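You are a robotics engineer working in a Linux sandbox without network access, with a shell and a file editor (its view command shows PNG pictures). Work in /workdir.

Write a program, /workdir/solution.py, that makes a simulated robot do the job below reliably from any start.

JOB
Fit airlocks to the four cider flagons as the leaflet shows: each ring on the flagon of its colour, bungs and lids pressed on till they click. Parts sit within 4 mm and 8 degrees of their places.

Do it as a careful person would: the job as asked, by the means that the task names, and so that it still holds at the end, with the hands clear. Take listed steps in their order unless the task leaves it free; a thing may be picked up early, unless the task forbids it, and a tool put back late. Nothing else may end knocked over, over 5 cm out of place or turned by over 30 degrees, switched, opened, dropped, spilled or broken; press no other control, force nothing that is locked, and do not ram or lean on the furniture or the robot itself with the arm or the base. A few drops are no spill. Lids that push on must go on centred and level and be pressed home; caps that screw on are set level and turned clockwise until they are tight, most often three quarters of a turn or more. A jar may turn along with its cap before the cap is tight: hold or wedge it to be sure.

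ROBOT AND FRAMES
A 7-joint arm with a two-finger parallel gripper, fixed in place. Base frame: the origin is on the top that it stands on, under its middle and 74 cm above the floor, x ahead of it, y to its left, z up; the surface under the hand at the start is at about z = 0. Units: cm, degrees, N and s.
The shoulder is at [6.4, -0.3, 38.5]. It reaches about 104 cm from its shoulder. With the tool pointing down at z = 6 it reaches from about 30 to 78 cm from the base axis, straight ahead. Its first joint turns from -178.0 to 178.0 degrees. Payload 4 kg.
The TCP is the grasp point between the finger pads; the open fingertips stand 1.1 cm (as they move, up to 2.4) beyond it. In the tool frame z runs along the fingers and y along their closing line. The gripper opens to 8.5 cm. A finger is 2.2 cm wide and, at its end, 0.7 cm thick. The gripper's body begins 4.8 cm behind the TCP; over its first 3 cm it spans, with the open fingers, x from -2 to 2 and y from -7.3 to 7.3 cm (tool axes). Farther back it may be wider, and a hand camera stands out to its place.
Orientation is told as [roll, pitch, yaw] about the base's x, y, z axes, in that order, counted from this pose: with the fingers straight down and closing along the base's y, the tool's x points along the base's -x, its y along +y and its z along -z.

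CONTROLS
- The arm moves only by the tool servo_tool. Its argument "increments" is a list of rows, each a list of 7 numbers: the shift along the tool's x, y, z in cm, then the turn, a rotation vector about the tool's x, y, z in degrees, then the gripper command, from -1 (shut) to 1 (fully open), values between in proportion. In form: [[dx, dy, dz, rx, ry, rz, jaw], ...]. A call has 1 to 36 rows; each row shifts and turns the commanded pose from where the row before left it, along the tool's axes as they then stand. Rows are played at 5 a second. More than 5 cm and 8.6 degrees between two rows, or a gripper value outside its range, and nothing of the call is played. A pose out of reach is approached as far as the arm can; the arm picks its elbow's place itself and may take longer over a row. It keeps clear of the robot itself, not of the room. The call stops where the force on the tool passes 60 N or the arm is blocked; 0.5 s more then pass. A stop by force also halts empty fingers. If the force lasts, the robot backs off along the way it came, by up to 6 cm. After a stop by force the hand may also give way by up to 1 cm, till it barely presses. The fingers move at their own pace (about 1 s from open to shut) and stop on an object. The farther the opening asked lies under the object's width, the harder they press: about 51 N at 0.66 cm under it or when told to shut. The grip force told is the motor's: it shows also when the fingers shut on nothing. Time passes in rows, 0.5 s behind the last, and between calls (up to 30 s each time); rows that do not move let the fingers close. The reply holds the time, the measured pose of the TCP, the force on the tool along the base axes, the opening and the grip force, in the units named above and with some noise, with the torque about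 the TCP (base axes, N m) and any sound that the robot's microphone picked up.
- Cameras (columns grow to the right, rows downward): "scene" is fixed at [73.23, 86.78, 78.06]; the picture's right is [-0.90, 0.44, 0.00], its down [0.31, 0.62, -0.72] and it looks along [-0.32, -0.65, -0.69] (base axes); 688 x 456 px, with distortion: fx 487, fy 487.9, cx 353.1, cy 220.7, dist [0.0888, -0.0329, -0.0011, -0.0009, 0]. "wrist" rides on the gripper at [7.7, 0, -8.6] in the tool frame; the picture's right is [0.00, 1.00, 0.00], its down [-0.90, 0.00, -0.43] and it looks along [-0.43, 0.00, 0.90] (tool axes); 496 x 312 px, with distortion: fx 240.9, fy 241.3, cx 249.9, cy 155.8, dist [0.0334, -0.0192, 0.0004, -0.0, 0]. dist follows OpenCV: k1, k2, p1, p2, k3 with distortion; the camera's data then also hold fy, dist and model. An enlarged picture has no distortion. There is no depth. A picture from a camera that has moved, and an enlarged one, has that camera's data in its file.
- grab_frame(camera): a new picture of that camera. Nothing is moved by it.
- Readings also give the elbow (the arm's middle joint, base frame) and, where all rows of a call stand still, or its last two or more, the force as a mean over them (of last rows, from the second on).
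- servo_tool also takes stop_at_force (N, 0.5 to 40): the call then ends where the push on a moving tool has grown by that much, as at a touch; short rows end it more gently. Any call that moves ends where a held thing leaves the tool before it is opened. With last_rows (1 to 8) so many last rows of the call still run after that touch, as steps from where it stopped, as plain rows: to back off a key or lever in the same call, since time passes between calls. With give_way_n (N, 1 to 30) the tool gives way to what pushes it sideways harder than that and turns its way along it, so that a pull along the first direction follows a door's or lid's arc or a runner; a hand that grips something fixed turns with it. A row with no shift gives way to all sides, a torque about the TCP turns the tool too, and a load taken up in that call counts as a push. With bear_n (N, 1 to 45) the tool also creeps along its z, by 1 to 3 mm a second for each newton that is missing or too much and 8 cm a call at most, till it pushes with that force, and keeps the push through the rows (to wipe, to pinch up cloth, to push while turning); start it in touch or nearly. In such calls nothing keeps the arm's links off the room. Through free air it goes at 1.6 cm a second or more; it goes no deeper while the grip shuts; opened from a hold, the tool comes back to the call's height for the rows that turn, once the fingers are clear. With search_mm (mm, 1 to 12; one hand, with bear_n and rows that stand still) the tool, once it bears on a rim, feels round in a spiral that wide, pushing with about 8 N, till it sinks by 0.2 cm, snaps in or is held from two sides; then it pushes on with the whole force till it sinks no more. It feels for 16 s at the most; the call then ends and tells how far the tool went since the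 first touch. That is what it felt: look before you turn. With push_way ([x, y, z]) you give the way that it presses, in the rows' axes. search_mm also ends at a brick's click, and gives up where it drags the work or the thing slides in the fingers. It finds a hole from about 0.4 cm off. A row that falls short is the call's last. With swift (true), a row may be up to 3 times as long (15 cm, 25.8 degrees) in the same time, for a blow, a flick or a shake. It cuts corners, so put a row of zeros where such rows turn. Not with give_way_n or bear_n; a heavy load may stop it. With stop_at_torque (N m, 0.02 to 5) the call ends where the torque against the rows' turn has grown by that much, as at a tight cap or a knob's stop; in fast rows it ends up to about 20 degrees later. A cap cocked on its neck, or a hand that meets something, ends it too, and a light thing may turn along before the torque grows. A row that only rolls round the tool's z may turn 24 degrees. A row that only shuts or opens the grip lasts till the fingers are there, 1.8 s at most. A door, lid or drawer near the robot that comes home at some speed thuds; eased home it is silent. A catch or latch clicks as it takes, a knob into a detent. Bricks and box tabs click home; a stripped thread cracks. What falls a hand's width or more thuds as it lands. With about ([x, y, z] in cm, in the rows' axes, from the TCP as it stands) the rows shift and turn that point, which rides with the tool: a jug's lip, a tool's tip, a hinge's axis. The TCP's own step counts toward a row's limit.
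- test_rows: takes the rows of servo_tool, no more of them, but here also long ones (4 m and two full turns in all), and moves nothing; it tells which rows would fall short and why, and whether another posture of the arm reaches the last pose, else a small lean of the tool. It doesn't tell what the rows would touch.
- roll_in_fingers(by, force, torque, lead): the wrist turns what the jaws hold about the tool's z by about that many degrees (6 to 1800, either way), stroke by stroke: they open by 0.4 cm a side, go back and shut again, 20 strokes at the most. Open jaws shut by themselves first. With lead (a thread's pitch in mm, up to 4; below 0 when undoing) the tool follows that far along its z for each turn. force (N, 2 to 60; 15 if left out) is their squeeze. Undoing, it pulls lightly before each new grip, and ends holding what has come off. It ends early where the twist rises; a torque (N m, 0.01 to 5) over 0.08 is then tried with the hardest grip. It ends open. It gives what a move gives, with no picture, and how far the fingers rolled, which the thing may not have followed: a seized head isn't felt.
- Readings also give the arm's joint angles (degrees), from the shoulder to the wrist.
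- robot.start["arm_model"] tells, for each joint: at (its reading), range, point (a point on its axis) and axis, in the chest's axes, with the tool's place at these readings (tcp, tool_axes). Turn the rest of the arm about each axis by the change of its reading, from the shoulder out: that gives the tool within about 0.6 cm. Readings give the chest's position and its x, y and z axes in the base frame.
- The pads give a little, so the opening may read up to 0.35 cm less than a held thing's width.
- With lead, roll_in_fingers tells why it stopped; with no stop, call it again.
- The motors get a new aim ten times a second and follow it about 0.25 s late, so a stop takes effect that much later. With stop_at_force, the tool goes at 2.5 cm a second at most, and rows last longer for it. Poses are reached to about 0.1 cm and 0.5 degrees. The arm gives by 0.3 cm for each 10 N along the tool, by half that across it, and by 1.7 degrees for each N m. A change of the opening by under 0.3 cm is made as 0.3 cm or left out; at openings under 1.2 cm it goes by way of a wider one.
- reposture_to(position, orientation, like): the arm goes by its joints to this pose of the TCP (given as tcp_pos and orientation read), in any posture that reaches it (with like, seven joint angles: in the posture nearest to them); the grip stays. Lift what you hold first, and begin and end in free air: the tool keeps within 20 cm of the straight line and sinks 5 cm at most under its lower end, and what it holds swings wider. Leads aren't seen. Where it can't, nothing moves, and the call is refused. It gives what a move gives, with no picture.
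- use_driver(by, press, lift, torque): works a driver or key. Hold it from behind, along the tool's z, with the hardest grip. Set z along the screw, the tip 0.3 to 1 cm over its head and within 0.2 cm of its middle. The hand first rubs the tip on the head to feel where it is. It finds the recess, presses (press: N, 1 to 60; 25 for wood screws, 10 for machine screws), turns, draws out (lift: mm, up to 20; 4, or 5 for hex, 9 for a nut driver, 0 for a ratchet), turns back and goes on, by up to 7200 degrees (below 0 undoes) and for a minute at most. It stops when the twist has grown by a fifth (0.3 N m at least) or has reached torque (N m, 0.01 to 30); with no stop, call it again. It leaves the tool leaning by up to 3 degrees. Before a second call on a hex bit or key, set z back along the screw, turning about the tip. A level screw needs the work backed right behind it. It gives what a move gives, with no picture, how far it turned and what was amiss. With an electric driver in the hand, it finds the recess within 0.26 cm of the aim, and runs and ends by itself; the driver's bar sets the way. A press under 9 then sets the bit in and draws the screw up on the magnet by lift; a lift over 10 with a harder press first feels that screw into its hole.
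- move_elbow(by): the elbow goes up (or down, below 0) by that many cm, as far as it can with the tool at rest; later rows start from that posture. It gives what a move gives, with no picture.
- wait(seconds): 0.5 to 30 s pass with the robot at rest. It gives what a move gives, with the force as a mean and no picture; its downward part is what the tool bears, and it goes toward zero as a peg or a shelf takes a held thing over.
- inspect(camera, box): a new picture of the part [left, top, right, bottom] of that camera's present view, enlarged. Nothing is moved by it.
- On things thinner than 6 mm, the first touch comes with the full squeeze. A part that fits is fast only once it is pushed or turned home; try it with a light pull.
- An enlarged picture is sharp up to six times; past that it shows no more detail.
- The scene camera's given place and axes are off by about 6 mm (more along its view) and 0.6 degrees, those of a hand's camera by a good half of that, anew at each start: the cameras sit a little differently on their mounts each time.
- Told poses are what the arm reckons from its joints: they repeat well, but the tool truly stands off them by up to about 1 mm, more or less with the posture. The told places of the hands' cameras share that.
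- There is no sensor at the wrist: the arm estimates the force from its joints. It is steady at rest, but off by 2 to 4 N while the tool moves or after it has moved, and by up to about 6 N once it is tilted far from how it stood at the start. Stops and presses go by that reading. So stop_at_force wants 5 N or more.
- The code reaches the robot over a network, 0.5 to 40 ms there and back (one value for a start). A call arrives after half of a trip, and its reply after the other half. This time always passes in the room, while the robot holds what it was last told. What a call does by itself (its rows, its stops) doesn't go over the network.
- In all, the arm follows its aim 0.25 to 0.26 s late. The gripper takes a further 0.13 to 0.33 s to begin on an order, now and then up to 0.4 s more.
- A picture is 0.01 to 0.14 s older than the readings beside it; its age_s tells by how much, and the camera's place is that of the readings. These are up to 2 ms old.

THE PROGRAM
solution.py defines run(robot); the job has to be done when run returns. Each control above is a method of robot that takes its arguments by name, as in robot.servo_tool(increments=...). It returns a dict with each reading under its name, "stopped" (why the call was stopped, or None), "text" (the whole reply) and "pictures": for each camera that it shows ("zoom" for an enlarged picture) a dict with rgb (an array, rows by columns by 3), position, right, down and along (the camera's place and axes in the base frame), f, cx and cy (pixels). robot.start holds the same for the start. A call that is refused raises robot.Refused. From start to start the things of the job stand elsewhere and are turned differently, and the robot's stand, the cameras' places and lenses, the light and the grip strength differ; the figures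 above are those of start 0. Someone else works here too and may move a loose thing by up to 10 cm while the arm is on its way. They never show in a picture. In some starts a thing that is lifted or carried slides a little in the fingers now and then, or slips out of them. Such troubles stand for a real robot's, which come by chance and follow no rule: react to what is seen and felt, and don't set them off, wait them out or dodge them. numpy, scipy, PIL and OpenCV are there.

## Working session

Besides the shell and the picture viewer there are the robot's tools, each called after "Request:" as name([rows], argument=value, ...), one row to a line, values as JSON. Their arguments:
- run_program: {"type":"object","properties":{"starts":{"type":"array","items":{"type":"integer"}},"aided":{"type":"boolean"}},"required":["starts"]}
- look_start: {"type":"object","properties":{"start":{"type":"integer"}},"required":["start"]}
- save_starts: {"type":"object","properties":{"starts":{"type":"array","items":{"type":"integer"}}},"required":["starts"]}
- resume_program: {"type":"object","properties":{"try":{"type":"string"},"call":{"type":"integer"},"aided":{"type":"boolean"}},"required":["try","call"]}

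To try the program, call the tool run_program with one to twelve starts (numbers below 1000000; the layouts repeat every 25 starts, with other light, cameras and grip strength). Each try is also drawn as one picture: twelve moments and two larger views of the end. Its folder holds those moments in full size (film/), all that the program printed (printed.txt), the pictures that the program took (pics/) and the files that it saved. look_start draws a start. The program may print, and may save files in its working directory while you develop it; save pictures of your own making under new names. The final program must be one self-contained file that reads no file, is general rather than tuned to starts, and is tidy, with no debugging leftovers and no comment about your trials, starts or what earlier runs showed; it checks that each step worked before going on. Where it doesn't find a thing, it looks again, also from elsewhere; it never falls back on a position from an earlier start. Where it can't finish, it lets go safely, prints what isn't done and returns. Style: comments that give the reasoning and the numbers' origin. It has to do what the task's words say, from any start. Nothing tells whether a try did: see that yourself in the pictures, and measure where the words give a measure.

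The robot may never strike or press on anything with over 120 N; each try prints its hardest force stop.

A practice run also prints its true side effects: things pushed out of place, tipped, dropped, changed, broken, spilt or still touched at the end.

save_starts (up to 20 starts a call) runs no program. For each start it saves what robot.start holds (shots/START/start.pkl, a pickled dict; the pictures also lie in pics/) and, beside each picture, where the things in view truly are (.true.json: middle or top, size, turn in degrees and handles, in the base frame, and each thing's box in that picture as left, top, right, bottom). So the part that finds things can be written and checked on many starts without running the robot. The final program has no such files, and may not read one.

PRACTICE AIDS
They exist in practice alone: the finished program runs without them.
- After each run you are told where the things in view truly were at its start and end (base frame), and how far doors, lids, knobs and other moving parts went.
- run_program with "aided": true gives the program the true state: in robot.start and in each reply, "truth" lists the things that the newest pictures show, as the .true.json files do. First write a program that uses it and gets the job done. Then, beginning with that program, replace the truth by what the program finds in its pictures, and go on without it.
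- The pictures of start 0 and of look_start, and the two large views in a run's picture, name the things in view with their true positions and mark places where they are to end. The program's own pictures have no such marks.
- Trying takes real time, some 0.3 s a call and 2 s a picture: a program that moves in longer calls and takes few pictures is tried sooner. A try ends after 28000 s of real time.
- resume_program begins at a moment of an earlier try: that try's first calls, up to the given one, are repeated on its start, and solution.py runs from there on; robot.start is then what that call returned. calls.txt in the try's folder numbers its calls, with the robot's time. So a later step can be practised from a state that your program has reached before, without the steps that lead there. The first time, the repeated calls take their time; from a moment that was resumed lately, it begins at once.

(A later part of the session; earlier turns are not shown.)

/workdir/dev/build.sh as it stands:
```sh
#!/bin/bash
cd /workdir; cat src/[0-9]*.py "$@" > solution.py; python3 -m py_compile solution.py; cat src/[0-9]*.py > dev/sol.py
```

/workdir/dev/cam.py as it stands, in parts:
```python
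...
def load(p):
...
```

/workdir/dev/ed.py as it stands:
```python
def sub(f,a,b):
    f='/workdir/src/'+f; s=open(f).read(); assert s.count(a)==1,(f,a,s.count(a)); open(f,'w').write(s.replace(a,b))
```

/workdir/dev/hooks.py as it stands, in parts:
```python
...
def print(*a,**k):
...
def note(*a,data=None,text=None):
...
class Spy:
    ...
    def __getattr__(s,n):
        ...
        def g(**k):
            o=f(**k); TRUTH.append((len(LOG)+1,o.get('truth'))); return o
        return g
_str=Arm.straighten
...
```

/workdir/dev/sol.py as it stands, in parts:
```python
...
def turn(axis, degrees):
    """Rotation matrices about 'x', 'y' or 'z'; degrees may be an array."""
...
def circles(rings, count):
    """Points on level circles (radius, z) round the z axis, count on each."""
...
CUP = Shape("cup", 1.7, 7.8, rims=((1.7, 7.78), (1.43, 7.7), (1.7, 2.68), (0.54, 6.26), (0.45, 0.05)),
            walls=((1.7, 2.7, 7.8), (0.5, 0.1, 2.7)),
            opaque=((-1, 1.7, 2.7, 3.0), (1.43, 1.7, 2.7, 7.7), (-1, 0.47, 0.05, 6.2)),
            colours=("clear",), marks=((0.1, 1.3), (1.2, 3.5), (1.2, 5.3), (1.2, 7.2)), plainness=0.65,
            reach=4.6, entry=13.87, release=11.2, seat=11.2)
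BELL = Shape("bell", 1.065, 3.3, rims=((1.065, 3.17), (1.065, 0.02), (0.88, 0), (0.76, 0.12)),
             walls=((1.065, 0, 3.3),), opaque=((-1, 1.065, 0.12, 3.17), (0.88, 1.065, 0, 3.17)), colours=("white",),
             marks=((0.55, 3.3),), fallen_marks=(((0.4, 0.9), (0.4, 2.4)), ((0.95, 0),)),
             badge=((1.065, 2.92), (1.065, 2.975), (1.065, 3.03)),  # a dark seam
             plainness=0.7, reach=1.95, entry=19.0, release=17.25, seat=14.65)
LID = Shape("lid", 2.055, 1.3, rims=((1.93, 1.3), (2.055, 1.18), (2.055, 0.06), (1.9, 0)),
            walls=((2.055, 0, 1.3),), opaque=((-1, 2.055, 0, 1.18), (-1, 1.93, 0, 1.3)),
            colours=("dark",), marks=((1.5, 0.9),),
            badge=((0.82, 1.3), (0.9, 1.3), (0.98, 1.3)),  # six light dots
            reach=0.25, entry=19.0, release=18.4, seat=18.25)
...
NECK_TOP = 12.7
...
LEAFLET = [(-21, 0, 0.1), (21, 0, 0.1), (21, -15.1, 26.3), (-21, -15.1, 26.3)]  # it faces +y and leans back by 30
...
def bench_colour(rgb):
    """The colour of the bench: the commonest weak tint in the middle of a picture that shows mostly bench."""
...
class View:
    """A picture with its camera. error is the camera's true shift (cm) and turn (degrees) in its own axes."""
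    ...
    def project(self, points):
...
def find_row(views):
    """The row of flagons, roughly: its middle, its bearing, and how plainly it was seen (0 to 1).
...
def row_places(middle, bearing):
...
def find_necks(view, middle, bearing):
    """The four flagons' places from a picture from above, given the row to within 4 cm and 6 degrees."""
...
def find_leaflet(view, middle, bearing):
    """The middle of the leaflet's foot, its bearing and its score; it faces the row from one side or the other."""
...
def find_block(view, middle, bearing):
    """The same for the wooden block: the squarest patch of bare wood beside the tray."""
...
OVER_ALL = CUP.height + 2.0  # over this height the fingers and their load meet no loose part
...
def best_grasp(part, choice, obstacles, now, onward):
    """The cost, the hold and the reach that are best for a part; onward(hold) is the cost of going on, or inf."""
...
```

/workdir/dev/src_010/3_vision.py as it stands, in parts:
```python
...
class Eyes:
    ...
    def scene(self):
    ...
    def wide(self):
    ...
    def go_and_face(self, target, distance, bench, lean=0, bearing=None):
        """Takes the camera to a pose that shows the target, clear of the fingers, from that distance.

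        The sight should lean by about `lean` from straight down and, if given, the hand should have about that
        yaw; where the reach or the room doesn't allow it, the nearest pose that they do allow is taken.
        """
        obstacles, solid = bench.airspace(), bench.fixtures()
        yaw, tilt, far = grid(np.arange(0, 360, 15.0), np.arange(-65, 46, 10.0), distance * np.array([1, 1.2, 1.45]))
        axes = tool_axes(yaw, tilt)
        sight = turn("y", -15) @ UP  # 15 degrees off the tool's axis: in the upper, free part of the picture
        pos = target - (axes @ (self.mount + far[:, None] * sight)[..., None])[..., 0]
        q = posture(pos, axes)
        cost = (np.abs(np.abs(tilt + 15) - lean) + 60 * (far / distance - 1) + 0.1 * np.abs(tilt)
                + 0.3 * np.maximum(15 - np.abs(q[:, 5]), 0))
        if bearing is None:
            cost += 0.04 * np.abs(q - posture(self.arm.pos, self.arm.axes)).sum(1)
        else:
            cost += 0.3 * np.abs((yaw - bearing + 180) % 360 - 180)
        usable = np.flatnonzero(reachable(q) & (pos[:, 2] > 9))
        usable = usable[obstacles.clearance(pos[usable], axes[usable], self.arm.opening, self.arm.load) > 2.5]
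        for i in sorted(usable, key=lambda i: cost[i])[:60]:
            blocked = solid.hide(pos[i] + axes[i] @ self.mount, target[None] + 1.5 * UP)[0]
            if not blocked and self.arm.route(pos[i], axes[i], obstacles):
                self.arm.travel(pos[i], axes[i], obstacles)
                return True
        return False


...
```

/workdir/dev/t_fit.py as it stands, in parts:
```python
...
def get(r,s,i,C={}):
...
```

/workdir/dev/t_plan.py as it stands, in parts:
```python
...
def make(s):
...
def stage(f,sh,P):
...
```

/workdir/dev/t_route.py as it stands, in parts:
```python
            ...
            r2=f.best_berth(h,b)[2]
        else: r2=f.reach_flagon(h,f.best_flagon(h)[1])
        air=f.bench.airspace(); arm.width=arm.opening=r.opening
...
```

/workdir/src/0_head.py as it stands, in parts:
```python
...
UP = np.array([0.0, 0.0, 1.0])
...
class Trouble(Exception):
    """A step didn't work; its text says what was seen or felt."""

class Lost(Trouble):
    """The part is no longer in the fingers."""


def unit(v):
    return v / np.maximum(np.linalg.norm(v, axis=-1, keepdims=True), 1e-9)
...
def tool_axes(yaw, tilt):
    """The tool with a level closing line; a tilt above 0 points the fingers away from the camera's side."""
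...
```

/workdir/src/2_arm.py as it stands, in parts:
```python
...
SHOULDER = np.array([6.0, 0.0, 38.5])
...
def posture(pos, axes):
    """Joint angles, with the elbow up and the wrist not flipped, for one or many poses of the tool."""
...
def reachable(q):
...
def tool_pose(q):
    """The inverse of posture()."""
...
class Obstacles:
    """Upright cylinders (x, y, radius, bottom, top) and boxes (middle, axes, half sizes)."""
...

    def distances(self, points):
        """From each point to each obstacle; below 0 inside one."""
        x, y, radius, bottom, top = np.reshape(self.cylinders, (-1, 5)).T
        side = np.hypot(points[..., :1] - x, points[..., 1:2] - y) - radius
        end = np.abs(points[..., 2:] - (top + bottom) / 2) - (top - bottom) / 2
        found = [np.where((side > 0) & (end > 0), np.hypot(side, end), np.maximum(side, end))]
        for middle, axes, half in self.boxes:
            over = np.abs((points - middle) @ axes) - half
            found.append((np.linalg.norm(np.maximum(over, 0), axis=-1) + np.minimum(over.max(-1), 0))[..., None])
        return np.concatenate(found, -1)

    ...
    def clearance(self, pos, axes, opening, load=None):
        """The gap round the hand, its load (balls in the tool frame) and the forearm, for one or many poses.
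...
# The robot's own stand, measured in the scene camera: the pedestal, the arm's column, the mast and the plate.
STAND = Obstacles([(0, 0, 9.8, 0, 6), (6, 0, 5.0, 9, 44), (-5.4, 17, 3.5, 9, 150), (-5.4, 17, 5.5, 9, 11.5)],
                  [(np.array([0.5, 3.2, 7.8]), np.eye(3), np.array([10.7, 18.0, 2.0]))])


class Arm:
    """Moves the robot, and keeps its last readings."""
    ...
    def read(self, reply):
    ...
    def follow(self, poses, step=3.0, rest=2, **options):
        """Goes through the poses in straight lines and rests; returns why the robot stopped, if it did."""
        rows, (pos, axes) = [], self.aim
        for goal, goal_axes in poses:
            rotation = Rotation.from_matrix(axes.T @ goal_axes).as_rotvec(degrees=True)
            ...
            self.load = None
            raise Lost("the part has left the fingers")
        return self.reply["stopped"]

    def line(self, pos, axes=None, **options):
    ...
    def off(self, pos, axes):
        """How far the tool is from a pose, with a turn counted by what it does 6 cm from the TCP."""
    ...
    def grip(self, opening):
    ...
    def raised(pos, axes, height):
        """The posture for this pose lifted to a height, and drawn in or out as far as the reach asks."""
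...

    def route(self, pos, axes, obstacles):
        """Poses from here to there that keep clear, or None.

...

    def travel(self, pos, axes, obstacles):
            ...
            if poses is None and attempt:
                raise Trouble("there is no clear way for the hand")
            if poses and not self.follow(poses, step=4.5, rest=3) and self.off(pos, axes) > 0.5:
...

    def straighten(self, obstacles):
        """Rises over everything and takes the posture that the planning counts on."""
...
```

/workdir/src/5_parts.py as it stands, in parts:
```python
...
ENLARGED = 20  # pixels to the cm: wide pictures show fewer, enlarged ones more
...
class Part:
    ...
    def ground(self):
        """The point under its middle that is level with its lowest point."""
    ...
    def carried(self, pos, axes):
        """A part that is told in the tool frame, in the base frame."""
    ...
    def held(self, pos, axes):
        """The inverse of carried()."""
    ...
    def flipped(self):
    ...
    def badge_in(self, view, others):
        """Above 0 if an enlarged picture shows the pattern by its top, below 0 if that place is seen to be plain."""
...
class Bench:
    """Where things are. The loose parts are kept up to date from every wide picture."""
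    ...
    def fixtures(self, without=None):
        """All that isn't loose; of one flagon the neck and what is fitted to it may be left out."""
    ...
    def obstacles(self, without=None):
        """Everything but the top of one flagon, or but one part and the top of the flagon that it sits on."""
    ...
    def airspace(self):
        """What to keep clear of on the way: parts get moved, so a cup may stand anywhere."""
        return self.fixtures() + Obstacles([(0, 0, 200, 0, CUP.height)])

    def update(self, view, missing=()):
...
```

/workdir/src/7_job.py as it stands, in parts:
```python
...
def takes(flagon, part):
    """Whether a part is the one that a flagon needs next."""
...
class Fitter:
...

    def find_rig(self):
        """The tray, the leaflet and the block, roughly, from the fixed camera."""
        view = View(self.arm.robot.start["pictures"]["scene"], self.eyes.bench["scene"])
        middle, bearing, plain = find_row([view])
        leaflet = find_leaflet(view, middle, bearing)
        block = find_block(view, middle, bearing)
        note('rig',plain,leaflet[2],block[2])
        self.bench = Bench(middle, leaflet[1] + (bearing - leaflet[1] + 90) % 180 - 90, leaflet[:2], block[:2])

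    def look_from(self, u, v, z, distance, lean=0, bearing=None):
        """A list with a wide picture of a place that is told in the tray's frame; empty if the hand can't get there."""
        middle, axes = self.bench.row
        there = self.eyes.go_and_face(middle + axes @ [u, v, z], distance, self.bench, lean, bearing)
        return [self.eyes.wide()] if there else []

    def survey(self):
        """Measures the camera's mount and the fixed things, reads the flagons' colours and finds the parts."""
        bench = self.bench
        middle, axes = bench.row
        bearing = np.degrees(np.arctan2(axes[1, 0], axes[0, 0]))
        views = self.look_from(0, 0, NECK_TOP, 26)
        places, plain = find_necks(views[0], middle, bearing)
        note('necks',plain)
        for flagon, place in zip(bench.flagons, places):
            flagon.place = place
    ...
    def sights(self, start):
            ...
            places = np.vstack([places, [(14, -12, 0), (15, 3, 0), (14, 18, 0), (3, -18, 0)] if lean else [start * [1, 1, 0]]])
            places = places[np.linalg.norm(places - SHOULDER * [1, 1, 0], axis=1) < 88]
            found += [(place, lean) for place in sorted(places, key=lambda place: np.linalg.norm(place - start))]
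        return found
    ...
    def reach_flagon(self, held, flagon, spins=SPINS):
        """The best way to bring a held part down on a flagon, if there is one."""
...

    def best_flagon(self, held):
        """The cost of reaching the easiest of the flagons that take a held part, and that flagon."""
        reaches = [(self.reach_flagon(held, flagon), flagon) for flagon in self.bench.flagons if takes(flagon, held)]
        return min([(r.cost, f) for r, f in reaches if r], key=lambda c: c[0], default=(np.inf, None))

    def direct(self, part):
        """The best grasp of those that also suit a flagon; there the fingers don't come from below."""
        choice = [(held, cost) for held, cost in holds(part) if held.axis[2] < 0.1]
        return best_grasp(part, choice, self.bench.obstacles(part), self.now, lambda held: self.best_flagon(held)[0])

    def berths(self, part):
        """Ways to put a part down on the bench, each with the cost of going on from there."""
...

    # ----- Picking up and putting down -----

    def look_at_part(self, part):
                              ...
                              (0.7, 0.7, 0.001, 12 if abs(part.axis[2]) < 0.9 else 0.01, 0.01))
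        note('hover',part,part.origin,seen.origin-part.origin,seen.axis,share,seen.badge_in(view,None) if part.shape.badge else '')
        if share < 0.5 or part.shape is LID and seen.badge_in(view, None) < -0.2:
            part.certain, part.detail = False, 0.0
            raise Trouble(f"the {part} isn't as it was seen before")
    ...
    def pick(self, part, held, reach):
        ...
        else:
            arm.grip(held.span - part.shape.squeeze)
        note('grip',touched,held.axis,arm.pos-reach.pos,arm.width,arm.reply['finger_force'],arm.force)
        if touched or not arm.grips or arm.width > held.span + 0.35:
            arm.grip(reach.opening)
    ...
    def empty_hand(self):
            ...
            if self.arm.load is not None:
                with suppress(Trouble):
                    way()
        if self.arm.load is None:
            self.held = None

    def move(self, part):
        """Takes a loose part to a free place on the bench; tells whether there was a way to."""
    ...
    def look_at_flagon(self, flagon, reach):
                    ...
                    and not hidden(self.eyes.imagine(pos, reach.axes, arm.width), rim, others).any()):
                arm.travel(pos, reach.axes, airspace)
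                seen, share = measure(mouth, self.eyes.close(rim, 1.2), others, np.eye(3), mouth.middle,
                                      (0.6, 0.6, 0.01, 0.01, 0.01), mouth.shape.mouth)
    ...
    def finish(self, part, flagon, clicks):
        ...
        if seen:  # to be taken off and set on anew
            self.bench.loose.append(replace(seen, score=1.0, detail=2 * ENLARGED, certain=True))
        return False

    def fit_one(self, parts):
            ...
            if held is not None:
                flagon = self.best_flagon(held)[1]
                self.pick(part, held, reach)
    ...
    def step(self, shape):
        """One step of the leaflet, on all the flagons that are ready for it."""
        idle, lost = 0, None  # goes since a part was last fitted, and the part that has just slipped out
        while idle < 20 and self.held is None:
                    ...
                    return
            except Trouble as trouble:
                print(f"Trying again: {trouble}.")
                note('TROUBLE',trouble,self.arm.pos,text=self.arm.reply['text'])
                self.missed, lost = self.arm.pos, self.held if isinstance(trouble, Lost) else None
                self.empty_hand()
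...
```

```bash
cd /workdir && grep -hE "\] (rig|necks) " runs/012_start*/dev.txt | cut -d']' -f2 | paste - -; ls shots; cat > dev/t_rig.py <<'E'
import sys,glob,os; sys.path.insert(0,'/workdir/dev')
from logs import *
from multiprocessing import Pool
def one(s):
    st=pickle.load(open(f'shots/{s}/start.pkl','rb')); p=st['pictures']['scene']; v=View(p,bench_colour(p['rgb']))
    o,b,sc=find_row([v]); L=find_leaflet(v,o,b); B=find_block(v,o,b)
    T=json.load(open(glob.glob(f'shots/{s}/pics/*scene*.true.json')[0])); T=T if isinstance(T,list) else T.get('things',T)
    def near(n,x):
        c=[np.linalg.norm(np.array(t.get('centre',t.get('middle',t.get('top'))))[:2]-x[:2]) for t in T if n in t['name']]; return round(min(c),1) if c else None
    R=turn('z',L[1]); m=np.r_[o,0]
    return s,round(sc,2),round(L[2],2),round(B[2],2),'err',near('tray',o),near('block',B[0]),'leaf',((L[0]-m)@R)[:2].round(1),round((b-L[1]+90)%180-90,1),'block',((B[0]-m)@R)[:2].round(1),'tray',o.round(),round(L[1]),np.round(p['position']).tolist()
if __name__=='__main__':
    for r in Pool(2).map(one,sorted(map(int,os.listdir('shots')))): print(*r)
E
OMP_NUM_THREADS=1 python3 dev/t_rig.py
```

```text
 rig 0.73 0.88 0.84	 necks 0.57
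 rig 0.7 0.87 0.86	 necks 0.8
 rig 0.7 0.89 0.83	 necks 0.74
 rig 0.65 0.89 0.84	 necks 0.64
 rig 0.64 0.89 0.85	 necks 0.76
 rig 0.73 0.9 0.82	 necks 0.65
0
1
10
11
12
2
3
4
5
6
7
8
9
0 0.7 0.86 0.85 err None None leaf [ -1.6 -27.6] 1.0 block [28.5 -8.9] tray [43. 12.] 44 [73.0, 87.0, 78.0]
1 0.66 0.69 0.86 err None None leaf [ -3.1 -25.3] -3.5 block [ 28.8 -10.7] tray [51.  9.] 48 [75.0, 74.0, 83.0]
2 0.69 0.85 0.85 err None None leaf [ -6.5 -25.5] 0.0 block [29.2 -9.5] tray [ 33. -23.] 0 [134.0, 24.0, 108.0]
3 0.7 0.87 0.86 err None None leaf [ -2.7 -27.6] 2.0 block [28.9 -8.2] tray [52. 10.] 43 [81.0, 82.0, 81.0]
4 0.63 0.9 0.85 err None None leaf [  1.4 -26. ] -3.5 block [27.6 -9.7] tray [53. 27.] 47 [72.0, 109.0, 114.0]
5 0.69 0.86 0.81 err None None leaf [ -0.9 -25.4] 1.0 block [27.9 -8.7] tray [42.  3.] 44 [81.0, 68.0, 75.0]
6 0.65 0.89 0.84 err None None leaf [  1.9 -25.6] -2.5 block [27.7 -9.8] tray [46.  7.] 46 [76.0, 67.0, 90.0]
7 0.62 0.79 0.81 err None None leaf [ -6.3 -26.7] 2.0 block [29.4 -8.5] tray [54. 16.] 223 [125.0, 33.0, 88.0]
8 0.64 0.89 0.85 err None None leaf [ -1.9 -25.9] -0.5 block [28.5 -8.6] tray [54. 11.] 44 [72.0, 93.0, 120.0]
9 0.73 0.9 0.82 err None None leaf [  0.7 -26.7] 1.5 block [29.1 -8.4] tray [44. 19.] 44 [75.0, 94.0, 77.0]
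10 0.69 0.85 0.83 err None None leaf [ -4.2 -25.5] -3.5 block [ 27.3 -10.3] tray [52. 21.] 47 [55.0, 121.0, 114.0]
11 0.64 0.85 0.85 err None None leaf [  3.4 -21.6] 2.0 block [29.5 -7.9] tray [41.  1.] 42 [42.0, 69.0, 91.0]
12 0.73 0.88 0.84 err None None leaf [ -0.5 -25.9] 1.5 block [28.1 -9.3] tray [37.  1.] 45 [52.0, 89.0, 118.0]
```

```bash
cd /workdir && cat > /tmp/t.py <<'E'
import sys,glob,os; sys.path.insert(0,'/workdir/dev')
from t_fit import *
from multiprocessing import Pool
def one(s):
    st=pickle.load(open(f'shots/{s%25}/start.pkl','rb')); p=st['pictures']['scene']; bc=bench_colour(p['rgb']); v=View(p,bc)
    o,b,sc=find_row([v]); L=find_leaflet(v,o,b); B=find_block(v,o,b); out=[]
    def blank(pts):
        im=np.array(p['rgb']).copy(); cv2.fillConvexPoly(im,cv2.convexHull(np.int32(v.project(pts))),[float(x) for x in bc]); return View({**p,'rgb':im},bc)
    P=row_places(o,b)
    for k in (1,2,4):
        r=find_row([blank(np.vstack([q+circles([(5,0),(5,13)],12) for q in P[:k]]))]); out+=[f'row-{k}',round(r[2],2),np.linalg.norm(r[0]-o).round(1)]
    l=find_leaflet(blank(L[0]+(np.array(LEAFLET)*1.3-[0,-2,4])@turn('z',L[1]).T),o,b); out+=['leaf',round(l[2],2)]
    l=find_block(blank(B[0]+circles([(11,0),(11,3)],12)),o,b); out+=['block',round(l[2],2)]
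    w=get('012',s,1); out+=['necks',round(find_necks(w,o,b)[1],2),round(find_necks(w,o+turn('z',b)[:2,1]*8,b)[1],2),round(find_necks(w,o+turn('z',b)[:2,0]*9.5,b)[1],2)]
    out+=['wrist',[round(find_row([get('012',s,i)])[2],2) for i in (1,3,6,9)]]
    return s,*out
for r in Pool(2).map(one,[3,6,8,9,12]): print(*r)
E
OMP_NUM_THREADS=1 python3 /tmp/t.py
```

```text
3 row-1 0.47 10.2 row-2 0.34 53.0 row-4 0.35 53.0 leaf 0.4 block 0.48 necks 0.76 0.34 0.62 wrist [0.39, 0.65, 0.45, 0.47]
6 row-1 0.44 8.9 row-2 0.35 51.6 row-4 0.35 51.6 leaf 0.37 block 0.49 necks 0.73 0.29 0.57 wrist [0.37, 0.66, 0.45, 0.48]
8 row-1 0.48 9.3 row-2 0.33 62.5 row-4 0.33 62.5 leaf 0.38 block 0.39 necks 0.72 0.34 0.6 wrist [0.38, 0.67, 0.46, 0.49]
9 row-1 0.49 10.2 row-2 0.35 52.9 row-4 0.35 52.9 leaf 0.39 block 0.34 necks 0.71 0.32 0.57 wrist [0.38, 0.69, 0.44, 0.43]
12 row-1 0.52 9.3 row-2 0.36 9.3 row-4 0.34 53.6 leaf 0.42 block 0.52 necks 0.57 0.28 0.6 wrist [0.34, 0.66, 0.41, 0.47]
```

```bash
cd /workdir && python3 - <<'E'
import sys; sys.path.insert(0,'dev')
from ed import sub
# ---- arm
s=open('src/2_arm.py').read()
i=s.index("    def route(self"); j=s.index("    def straighten(self")
s=s[:i]+'''    def route(self, pos, axes, obstacles, detours=()):
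        """Poses from here to there that keep clear, or None.

        The way is straight in the joints' angles, which keeps every joint off its ends. It leads by the first of
        the detours (lists of postures) that is clear; else directly, or over what is in the way, higher and higher.
        """
        opening = max(self.width, self.opening)
        ends = obstacles.clearance(np.array([self.pos, pos]), np.array([self.axes, axes]), opening, self.load)
        overs = [[self.raised(self.pos, self.axes, z), self.raised(pos, axes, z)] for z in range(16, 47, 6)]
        for between in (*detours, [], *overs):
            stations = [posture(self.pos, self.axes), *between, posture(pos, axes)]
            way, heights = [stations[0]], [self.pos[2]]
            for a, b in zip(stations, stations[1:]):
                count = int(np.ceil(np.abs((b - a) * [1, 1, 1, 1, 0.4, 0.5, 0.35]).max() / 2.2 - 1e-3))
                way += list(np.linspace(a, b, count + 1)[1:])
                heights += list(np.linspace(heights[-1], tool_pose(b)[0][2], count + 1)[1:])
            places, turns = tool_pose(np.array(way))
            sag = np.maximum(heights - places[:, 2], 0)  # such a way hangs between its stations: that is made up for
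            places[:, 2] += sag
            # 3 cm to spare, as the arm cuts corners; near the ends only as much as the ends themselves have.
            need = np.minimum.reduce([np.full(len(way), 3.0),
                                      ends[0] - 0.15 + 0.15 * np.linalg.norm(places - self.pos, axis=1),
                                      ends[1] - 0.15 + 0.15 * np.linalg.norm(places - pos, axis=1)])
            if sag.max() < 4 and (obstacles.clearance(places, turns, opening, self.load) >= need).all():
                return list(zip(places[1:], turns[1:])) + [(pos, axes)]
        return None

    def travel(self, pos, axes, obstacles, detours=()):
        """Goes to a pose in free air and comes to rest there; if that fails, it tries anew from high up."""
        for attempt in range(3):
            if attempt:
                self.straighten(obstacles)
            poses = self.route(pos, axes, obstacles, () if attempt else detours)
            if poses is None and attempt:
                raise Trouble("there is no clear way for the hand")
            if poses and not self.follow(poses, step=4.5, rest=3) and self.off(pos, axes) > 0.5:
                self.aim = (self.pos, self.axes)
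                self.follow(self.route(pos, axes, obstacles) or [], rest=3)
            if self.off(pos, axes) < 1.0:
                return
        raise Trouble("the arm doesn't reach its pose")

'''+s[j:]
open('src/2_arm.py','w').write(s)
sub('2_arm.py',"""STAND = Obstacles([(0, 0, 9.8, 0, 6), (6, 0, 5.0, 9, 44), (-5.4, 17, 3.5, 9, 150), (-5.4, 17, 5.5, 9, 11.5)],
                  [(np.array([0.5, 3.2, 7.8]), np.eye(3), np.array([10.7, 18.0, 2.0]))])
""","""STAND = Obstacles([(0, 0, 9.8, 0, 6), (6, 0, 5.0, 9, 44), (-5.4, 17, 3.5, 9, 150), (-5.4, 17, 5.5, 9, 11.5)],
                  [(np.array([0.5, 3.2, 7.8]), np.eye(3), np.array([10.7, 18.0, 2.0]))])
""")
sub('2_arm.py',"""    def distances(self, points):""","""    def grown(self, by):
        return Obstacles([np.add(c, [0, 0, by, -by, by]) for c in self.cylinders],
                         [(middle, axes, half + by) for middle, axes, half in self.boxes])

    def distances(self, points):""")
# ---- vision
sub('3_vision.py',"self.arm.opening, self.arm.load) > 2.5]","self.arm.opening, self.arm.load) > 3]")
sub('3_vision.py',"""                self.arm.travel(pos[i], axes[i], obstacles)
                return True
        return False
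""","""                with suppress(Trouble):
                    self.arm.travel(pos[i], axes[i], obstacles)
                    return True
                break
        return False
""")
# ---- parts
sub('5_parts.py',"""        \"\"\"What to keep clear of on the way: parts get moved, so a cup may stand anywhere.\"\"\"
        return self.fixtures() + Obstacles([(0, 0, 200, 0, CUP.height)])
""","""        \"\"\"What to keep 3 cm clear of on the way. Parts get moved, so a cup may stand anywhere; over it 1.6 will do.\"\"\"
        return self.fixtures() + Obstacles([(0, 0, 200, 0, CUP.height - 1.4)])
""")
# ---- job
s=open('src/7_job.py').read()
i=s.index("    def find_rig(self"); j=s.index("    def look_from(self")
s=s[:i]+'''    def find_rig(self):
        """The tray, the leaflet and the block, roughly. If one isn't plain to see, the hand moves and looks too."""
        views = [self.eyes.scene()]
        for side in (-45, 0, 50, None):
            middle, bearing, plain = max((find_row([view]) for view in views), key=lambda f: f[2])
            leaflet, block = (max((find(view, middle, bearing) for view in views), key=lambda f: f[2])
                              for find in (find_leaflet, find_block))
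            note('rig',plain,leaflet[2],block[2])
            # In full sight they score over 0.6, 0.7 and 0.8; partly hidden ones and chance finds about 0.5 at most.
            if side is None or min(plain, leaflet[2], block[2]) > 0.57:
                break
            lookout = turn("z", side) @ [48.0, 0, 42], tool_axes(side + 180, -45)
            self.arm.travel(*lookout, STAND + Obstacles([(0, 0, 200, 0, 27)]))  # over the leaflet's top
            views += [self.eyes.scene(), self.eyes.wide()]
        if plain < 0.42:
            raise Trouble("the flagons aren't to be found")
        self.bench = Bench(middle, leaflet[1] + (bearing - leaflet[1] + 90) % 180 - 90, leaflet[:2], block[:2])

'''+s[j:]
open('src/7_job.py','w').write(s)
sub('7_job.py',"""        views = self.look_from(0, 0, NECK_TOP, 26)
        places, plain = find_necks(views[0], middle, bearing)
        note('necks',plain)
""","""        views = []
        for distance, side in ((26, None), (30, bearing + 90), (22, bearing - 90)):
            views += self.look_from(0, 0, NECK_TOP, distance, 0, side)
            places, plain = max((find_necks(view, middle, bearing) for view in views), key=lambda f: f[1],
                                default=(None, 0))
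            note('necks',plain)
            if plain > 0.43:  # four necks score over 0.55, other edges under 0.35
                break
        else:
            raise Trouble("the flagons' necks aren't to be found")
""")
sub('7_job.py',"""            places = places[np.linalg.norm(places - SHOULDER * [1, 1, 0], axis=1) < 88]
""","""            places = places[(np.linalg.norm(places - SHOULDER * [1, 1, 0], axis=1) < 88) & (places[:, 0] > -10)]
""")
sub('7_job.py','''    def best_flagon(self, held):
        """The cost of reaching the easiest of the flagons that take a held part, and that flagon."""
        reaches = [(self.reach_flagon(held, flagon), flagon) for flagon in self.bench.flagons if takes(flagon, held)]
        return min([(r.cost, f) for r, f in reaches if r], key=lambda c: c[0], default=(np.inf, None))
''','''    def best_flagon(self, held, part):
        """The cost of the easiest and nearest of the flagons that take a part in that hold, and that flagon."""
        reaches = [(self.reach_flagon(held, flagon), flagon) for flagon in self.bench.flagons if takes(flagon, held)]
        costs = [(r.cost + 0.03 * np.linalg.norm(f.place - part.middle), f) for r, f in reaches if r]
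        return min(costs, key=lambda c: c[0], default=(np.inf, None))
''')
sub('7_job.py',"""        return best_grasp(part, choice, self.bench.obstacles(part), self.now, lambda held: self.best_flagon(held)[0])
""","""        return best_grasp(part, choice, self.bench.obstacles(part), self.now,
                          lambda held: self.best_flagon(held, part)[0])
""")
sub('7_job.py',"flagon = self.best_flagon(held)[1]","flagon = self.best_flagon(held, part)[1]")
sub('7_job.py','''    # ----- Picking up and putting down -----
''','''    def low_ways(self, flagon, pos, axes):
        """Detours to a pose by a flagon that keep a held part low and beside the tray till it is near; short first.

        A part that falls from high up, or on a flagon, bounces far and may end out of reach.
        """
        middle, row = self.bench.row
        u = (self.arm.pos - middle) @ row[:, 0]
        level = OVER_ALL - self.held.carried(np.zeros(3), axes).ground[2]
        ways = []
        for v, outward, lift in product((11, -11, 14, -14, 17, -17), (None, 0, 6), (0, 3)):
            apron = flagon.place + v * row[:, 1]
            corner = [] if outward is None else [middle + row @ [u + np.copysign(outward, u), v, level + lift]]
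            stops = np.array([self.arm.pos, *corner, apron + (level + lift) * UP, apron + pos[2] * UP])
            q = posture(stops[1:], np.tile(axes, (len(stops) - 1, 1, 1)))
            if reachable(q).all() and np.hypot(*(self.arm.pos - flagon.place)[:2]) > abs(v) + 2:
                ways.append((np.linalg.norm(np.diff(stops, axis=0), axis=1).sum() + 3 * lift + abs(v), list(q)))
        return [q for _, q in sorted(ways, key=lambda way: way[0])]

    # ----- Picking up and putting down -----
''')
sub('7_job.py',"                arm.travel(pos, reach.axes, airspace)\n","                arm.travel(pos, reach.axes, airspace, self.low_ways(flagon, pos, reach.axes))\n")
sub('7_job.py',"""        note('hover',part,part.origin,seen.origin-part.origin,seen.axis,share,seen.badge_in(view,None) if part.shape.badge else '')
        if share < 0.5 or part.shape is LID and seen.badge_in(view, None) < -0.2:
""","""        note('hover',part,part.origin,seen.origin-part.origin,seen.axis,share,*([seen.badge_in(view,None),seen.flipped().badge_in(view,None)] if part.shape.badge else []))
        wrong_way = (part.shape is LID and seen.badge_in(view, None) < -0.2
                     or part.shape is BELL and abs(part.axis[2]) < 0.5
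                     and seen.flipped().badge_in(view, None) > max(seen.badge_in(view, None), 0) + 0.6)
        if share < 0.5 or wrong_way:
""")
sub('7_job.py',"""        else:
            arm.grip(held.span - part.shape.squeeze)
""","""        elif arm.off(reach.pos, reach.axes) > 0.9:  # the arm keeps farther off its own stand than it must
            bench.felt += STAND.grown(1.5)
            arm.line(reach.pos + reach.back)
            raise Trouble(f"the arm falls short of the {part}")
        else:
            arm.grip(held.span - part.shape.squeeze)
""")
sub('7_job.py',"""            except Trouble as trouble:
                print(f"Trying again: {trouble}.")""","""            except (Trouble, self.arm.robot.Refused) as trouble:
                print(f"Trying again: {trouble}.")""")
sub('7_job.py',"self.missed, lost = self.arm.pos, self.held if isinstance(trouble, Lost) else None","self.missed, lost = self.arm.pos, self.held")
sub('7_job.py',"# goes since a part was last fitted, and the part that has just slipped out","# goes since a part was last fitted, and the part that was held at a trouble")
sub('7_job.py',"""    except Trouble as trouble:
        print(f"Stopping""","""    except (Trouble, robot.Refused) as trouble:
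        print(f"Stopping""")
sub('7_job.py',"""            self.bench.loose.append(replace(seen, score=1.0, detail=2 * ENLARGED, certain=True))
""","""            self.bench.loose.append(replace(seen, score=1.0, detail=2 * ENLARGED, certain=True))
""")
s=open('src/0_head.py').read()
s=s.replace('''

class Lost(Trouble):
    """The part is no longer in the fingers."""
''','')
open('src/0_head.py','w').write(s)
sub('2_arm.py','raise Lost(','raise Trouble(')
E
grep -n "Lost" src/* dev/hooks.py; sed -i 's/f.best_flagon(h)/f.best_flagon(h,p)/' dev/t_route.py; dev/build.sh dev/hooks.py; sed -n 8,20p src/0_head.py
cat > dev/t_low.py <<'E'
import sys; sys.path.insert(0,'/workdir/dev')
from t_plan import *
rng=np.random.default_rng(1); im=np.full((3*330,2*600,3),255,np.uint8); H=[];T=[]
for k,s in enumerate(map(int,sys.argv[1:])):
    f,P=make(s); f.bench.dismissed=[]; f.bench.felt=Obstacles(); mid,ax=f.bench.row; arm=f.arm
    px=lambda p:tuple(np.int32(((p-mid)@ax)[:2]*[5,-5]+[300+600*(k%2),165+330*(k//2)]).tolist())
    for fl in f.bench.flagons: cv2.circle(im,px(fl.place),21,(0,0,0),1)
    cv2.circle(im,px(np.zeros(3)),45,(0,0,0),1)
    for p in P:
        stage(f,p.shape,P); fl=f.bench.flagons[rng.integers(4)]; fl.fitted=fl.fitted[:-1]; fl.colour='red'
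        arm.pos,arm.axes=np.array([45.,0,30]),tool_axes(180,0); arm.load=None
        cost,h,r=f.direct(p)
        if h is None: continue
        arm.pos,arm.axes,arm.load,f.held=r.pos+r.back,r.axes,h.balls,h; arm.width=arm.opening=h.span
        r2=f.reach_flagon(h,fl); pos=r2.pos+r2.back+4*unit(np.cross(r2.axes[:,1],UP))-1.5*UP
        t=time.time(); w=arm.route(pos,r2.axes,f.bench.airspace(),f.low_ways(fl,pos,r2.axes)); T.append(time.time()-t)
        if w is None: print('none'); continue
        B=np.array([h.carried(*q).ground for q in [(arm.pos,arm.axes)]+w]); H.append(B[:,2].max())
        for a,b in zip(B,B[1:]): cv2.line(im,px(a),px(b),(0,160,0) if b[2]<11.5 else (0,180,230) if b[2]<15 else (0,0,255),1,cv2.LINE_AA)
        cv2.circle(im,px(B[0]),3,(200,0,0),-1)
cv2.imwrite('/tmp/m.png',im); print(np.percentile(T,[50,90,100]),np.percentile(H,[50,90,100]))
E
OMP_NUM_THREADS=1 timeout 550 python3 dev/t_low.py 0 1 2 4 5 7
```

```text
import cv2
import numpy as np
from scipy import ndimage
from scipy.optimize import least_squares
from scipy.spatial.transform import Rotation

UP = np.array([0.0, 0.0, 1.0])
TOOL_DOWN = np.diag([-1.0, 1.0, -1.0])  # the tool's axes at orientation [0, 0, 0]


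class Trouble(Exception):
    """A step didn't work; its text says what was seen or felt."""
none
none
[0.015 0.177 0.286] [19.725 23.843 26.562]
```

View /tmp/m.png

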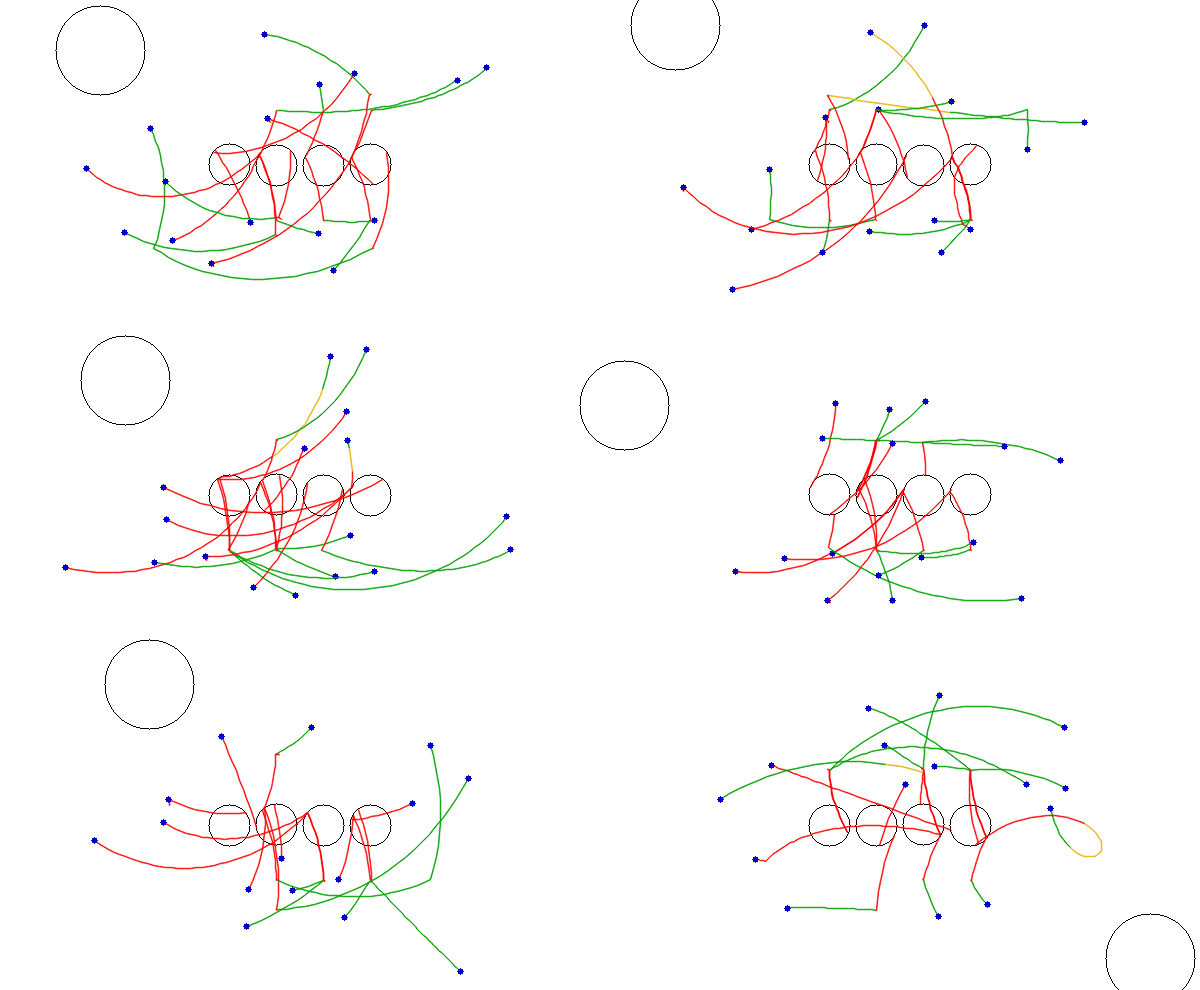

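```bash
cd /workdir && cat > /tmp/t.py <<'E'
import sys; sys.path.insert(0,'/workdir/dev')
from t_plan import *
rng=np.random.default_rng(1)
for k,s in enumerate((0,1,2)):
    f,P=make(s); f.bench.dismissed=[]; f.bench.felt=Obstacles(); mid,ax=f.bench.row; arm=f.arm
    for p in P:
        stage(f,p.shape,P); fl=f.bench.flagons[rng.integers(4)]; fl.fitted=fl.fitted[:-1]; fl.colour='red'
        arm.pos,arm.axes=np.array([45.,0,30]),tool_axes(180,0); arm.load=None
        cost,h,r=f.direct(p)
        if h is None: continue
        arm.pos,arm.axes,arm.load,f.held=r.pos+r.back,r.axes,h.balls,h; arm.width=arm.opening=h.span
        r2=f.reach_flagon(h,fl); pos=r2.pos+r2.back+4*unit(np.cross(r2.axes[:,1],UP))-1.5*UP
        air=f.bench.airspace(); L=f.low_ways(fl,pos,r2.axes); w=arm.route(pos,r2.axes,air,L)
        if w is None: print('none',posture(pos,r2.axes).round()); continue
        if w[len(w)//4][0][2]>arm.pos[2]+3.5 and np.hypot(*(p.middle-fl.place)[:2])>14:
            best=[]
            for b in L:
                st=[posture(arm.pos,arm.axes),*b,posture(pos,r2.axes)]
                W=np.vstack([np.linspace(a,c,15) for a,c in zip(st,st[1:])]); H=np.hstack([np.linspace(tool_pose(a)[0][2],tool_pose(c)[0][2],15) for a,c in zip(st,st[1:])])
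                pl,tu=tool_pose(W); sag=np.maximum(H-pl[:,2],0); pl[:,2]+=sag
                c=air.clearance(pl,tu,arm.width,arm.load); i=c[3:-3].argmin()+3
                best.append((round(c[i],1),round(sag.max(),1),int(i),len(W),((pl[i]-mid)@ax).round().tolist(),round(f.bench.fixtures().clearance(pl[i],tu[i],arm.width,arm.load),1)))
            print(s,p.shape.name,((p.middle-mid)@ax)[:2].round(),round(((fl.place-mid)@ax)[0]),len(L),*(max(best) if best else ''),posture(arm.pos,arm.axes)[4:].round(),posture(pos,r2.axes)[4:].round())
E
OMP_NUM_THREADS=1 python3 /tmp/t.py
```

```text
0 ring [-25. -15.] -5 24 3.0 0.4 40 45 [-6.0, -3.0, 18.0] 3.0 [-0. 20. -2.] [-0. 28.  1.]
0 ring [-6.  9.] 14 30 2.9 0.5 40 45 [15.0, 2.0, 18.0] 2.9 [37. 24. 36.] [21. 42. 99.]
0 bell [11. 18.] -14 18 -0.9 0.3 6 60 [17.0, 5.0, 15.0] -0.9 [-0. 37.  1.] [-0. 43.  4.]
0 ring [-43.  -1.] -5 24 3.0 1.3 40 45 [-6.0, -3.0, 18.0] 3.0 [-1. 25. -1.] [-2. 49. -4.]
0 lid [-18. -20.] 14 24 3.0 0.6 56 60 [12.0, -2.0, 25.0] 3.0 [-0. 29. -3.] [-0. 55. -2.]
1 ring [-33. -25.] 5 24 3.0 0.5 56 60 [2.0, -1.0, 18.0] 3.0 [-0. 37. -1.] [-0. 43. -3.]
1 ring [-6. 27.] 14 36 3.2 0.8 56 60 [12.0, 5.0, 18.0] 3.2 [-0. 19.  3.] [-0. 54.  1.]
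1 ring [-4. 11.] 5 12 3.0 0.2 56 60 [3.0, 0.0, 18.0] 3.0 [-0. 24. 64.] [-0. 46. 69.]
1 ring [-30. -13.] -5 24 3.0 0.5 41 45 [-6.0, -2.0, 18.0] 3.0 [-0. 23. -2.] [-0. 34. -5.]
1 cup [  8. -17.] 14 24 3.3 0.0 56 60 [12.0, -2.0, 24.0] 3.3 [-0. 65.  2.] [-0. 61.  1.]
1 lid [-43.  -4.] 14 18 3.1 1.8 8 45 [-14.0, -24.0, 14.0] 3.1 [-1. 24. -1.] [ 0. 75.  1.]
2 ring [-47. -15.] -5 22 2.9 0.1 55 60 [-6.0, -3.0, 18.0] 2.9 [-0. 28.  3.] [-0. 25.  7.]
2 ring [ -9. -19.] 5 24 3.0 0.1 56 60 [3.0, -2.0, 18.0] 3.0 [-0. 33. -3.] [-0. 32. -4.]
2 bell [ 9. 17.] -14 18 -1.5 0.3 8 60 [13.0, -0.0, 16.0] -1.5 [ 0. 40.  1.] [ 1. 51.  4.]
2 ring [-27.   7.] 14 26 3.0 0.8 56 60 [16.0, -0.0, 18.0] 3.0 [-2. 46. -1.] [-41.  50. -55.]
2 lid [-19. -12.] 14 24 3.1 0.6 41 45 [12.0, -2.0, 25.0] 3.1 [-0. 35. -1.] [-0. 62. -2.]
2 ring [-27.  -5.] 14 24 3.0 1.3 41 45 [12.0, -2.0, 18.0] 3.0 [ 1. 23.  2.] [ 1. 53.  5.]
```

```bash
cd /workdir && python3 - <<'E'
import sys; sys.path.insert(0,'dev')
from ed import sub
sub('7_job.py',"""            apron = flagon.place + v * row[:, 1]
            corner = [] if outward is None else [middle + row @ [u + np.copysign(outward, u), v, level + lift]]
            stops = np.array([self.arm.pos, *corner, apron + (level + lift) * UP, apron + pos[2] * UP])
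""","""            apron = flagon.place + row @ [0, v, level + lift]
            corner = middle + row @ [u + np.copysign(outward or 0, u), v, level + lift]
            along = [] if outward is None else [corner, (corner + apron) / 2]
            stops = np.array([self.arm.pos, *along, apron, np.r_[apron[:2], pos[2] + 1.5]])
""")
E
dev/build.sh dev/hooks.py; OMP_NUM_THREADS=1 timeout 550 python3 dev/t_low.py 0 1 2 4 5 7; OMP_NUM_THREADS=1 python3 /tmp/t.py
```

```text
none
none
[0.01  0.036 0.168] [18.37  23.5   25.021]
0 bell [11. 18.] -14 18 -0.9 0.3 6 75 [17.0, 5.0, 15.0] -0.9 [-0. 37.  1.] [-0. 43.  4.]
1 cup [  8. -17.] 14 24 3.5 0.0 71 75 [12.0, -1.0, 24.0] 3.5 [-0. 65.  2.] [-0. 61.  1.]
1 lid [-15. -18.] -14 20 3.4 0.1 71 75 [-16.0, -1.0, 25.0] 3.4 [-0. 37. -2.] [-0. 41. -4.]
2 bell [ 9. 17.] -14 18 -1.5 0.3 8 75 [13.0, -0.0, 16.0] -1.5 [ 0. 40.  1.] [ 1. 51.  4.]
```

View /tmp/m.png

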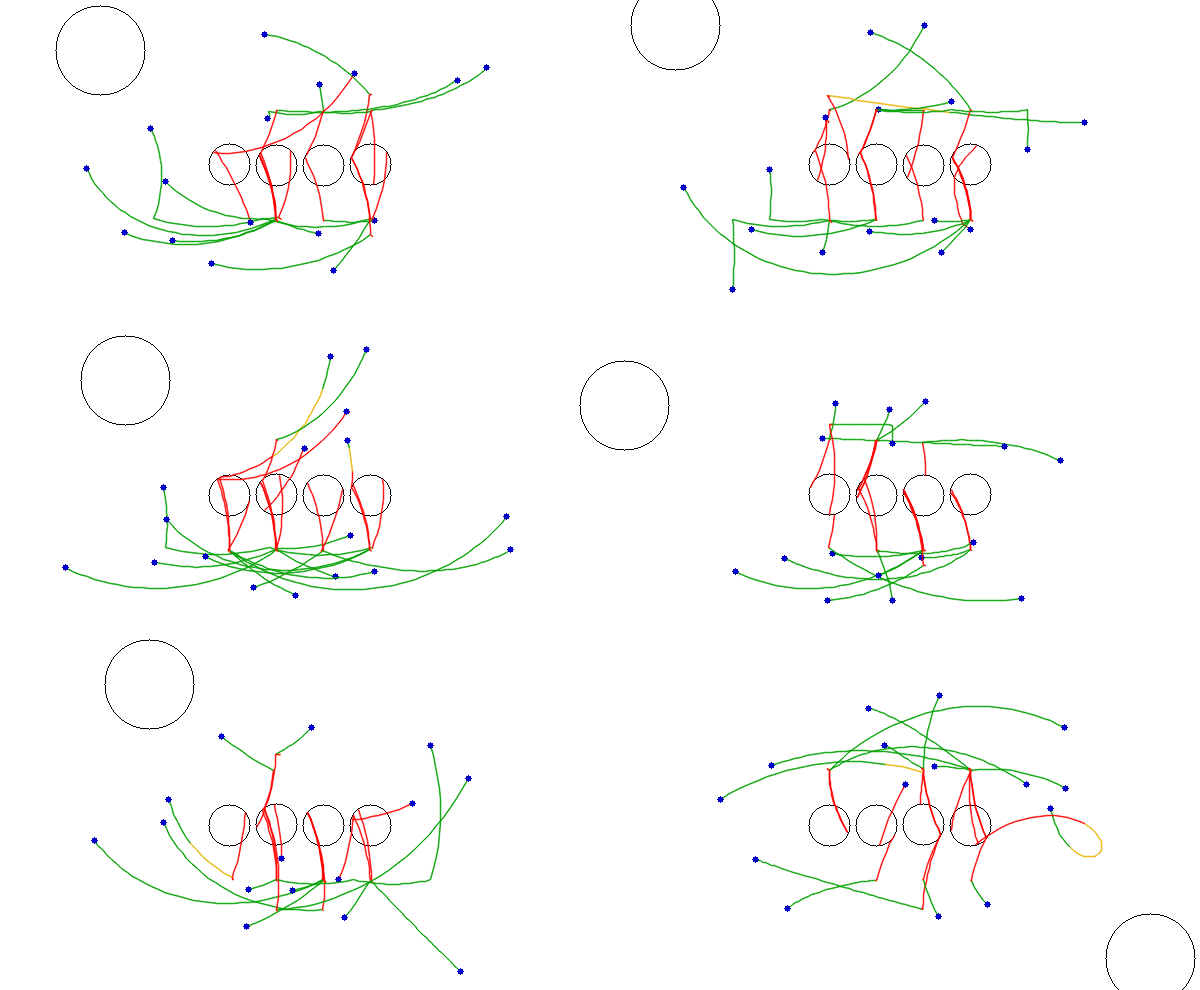

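```bash
cd /workdir && python3 - <<'E'
s=open('dev/hooks.py').read()
s=s.replace("""    return o
Arm.read=_r""","""    if FIT and reply.get('stopped') and ('60' in str(reply['stopped']) or 'block' in str(reply['stopped'])): note('STOP',str(reply['stopped']),self.pos,self.force,[f.name for f in traceback.extract_stack()[-6:-1]])
    return o
Arm.read=_r""")
open('dev/hooks.py','w').write(s)
E
dev/build.sh dev/hooks.py; cp -r src dev/src_013
```

```text
(no output)
```

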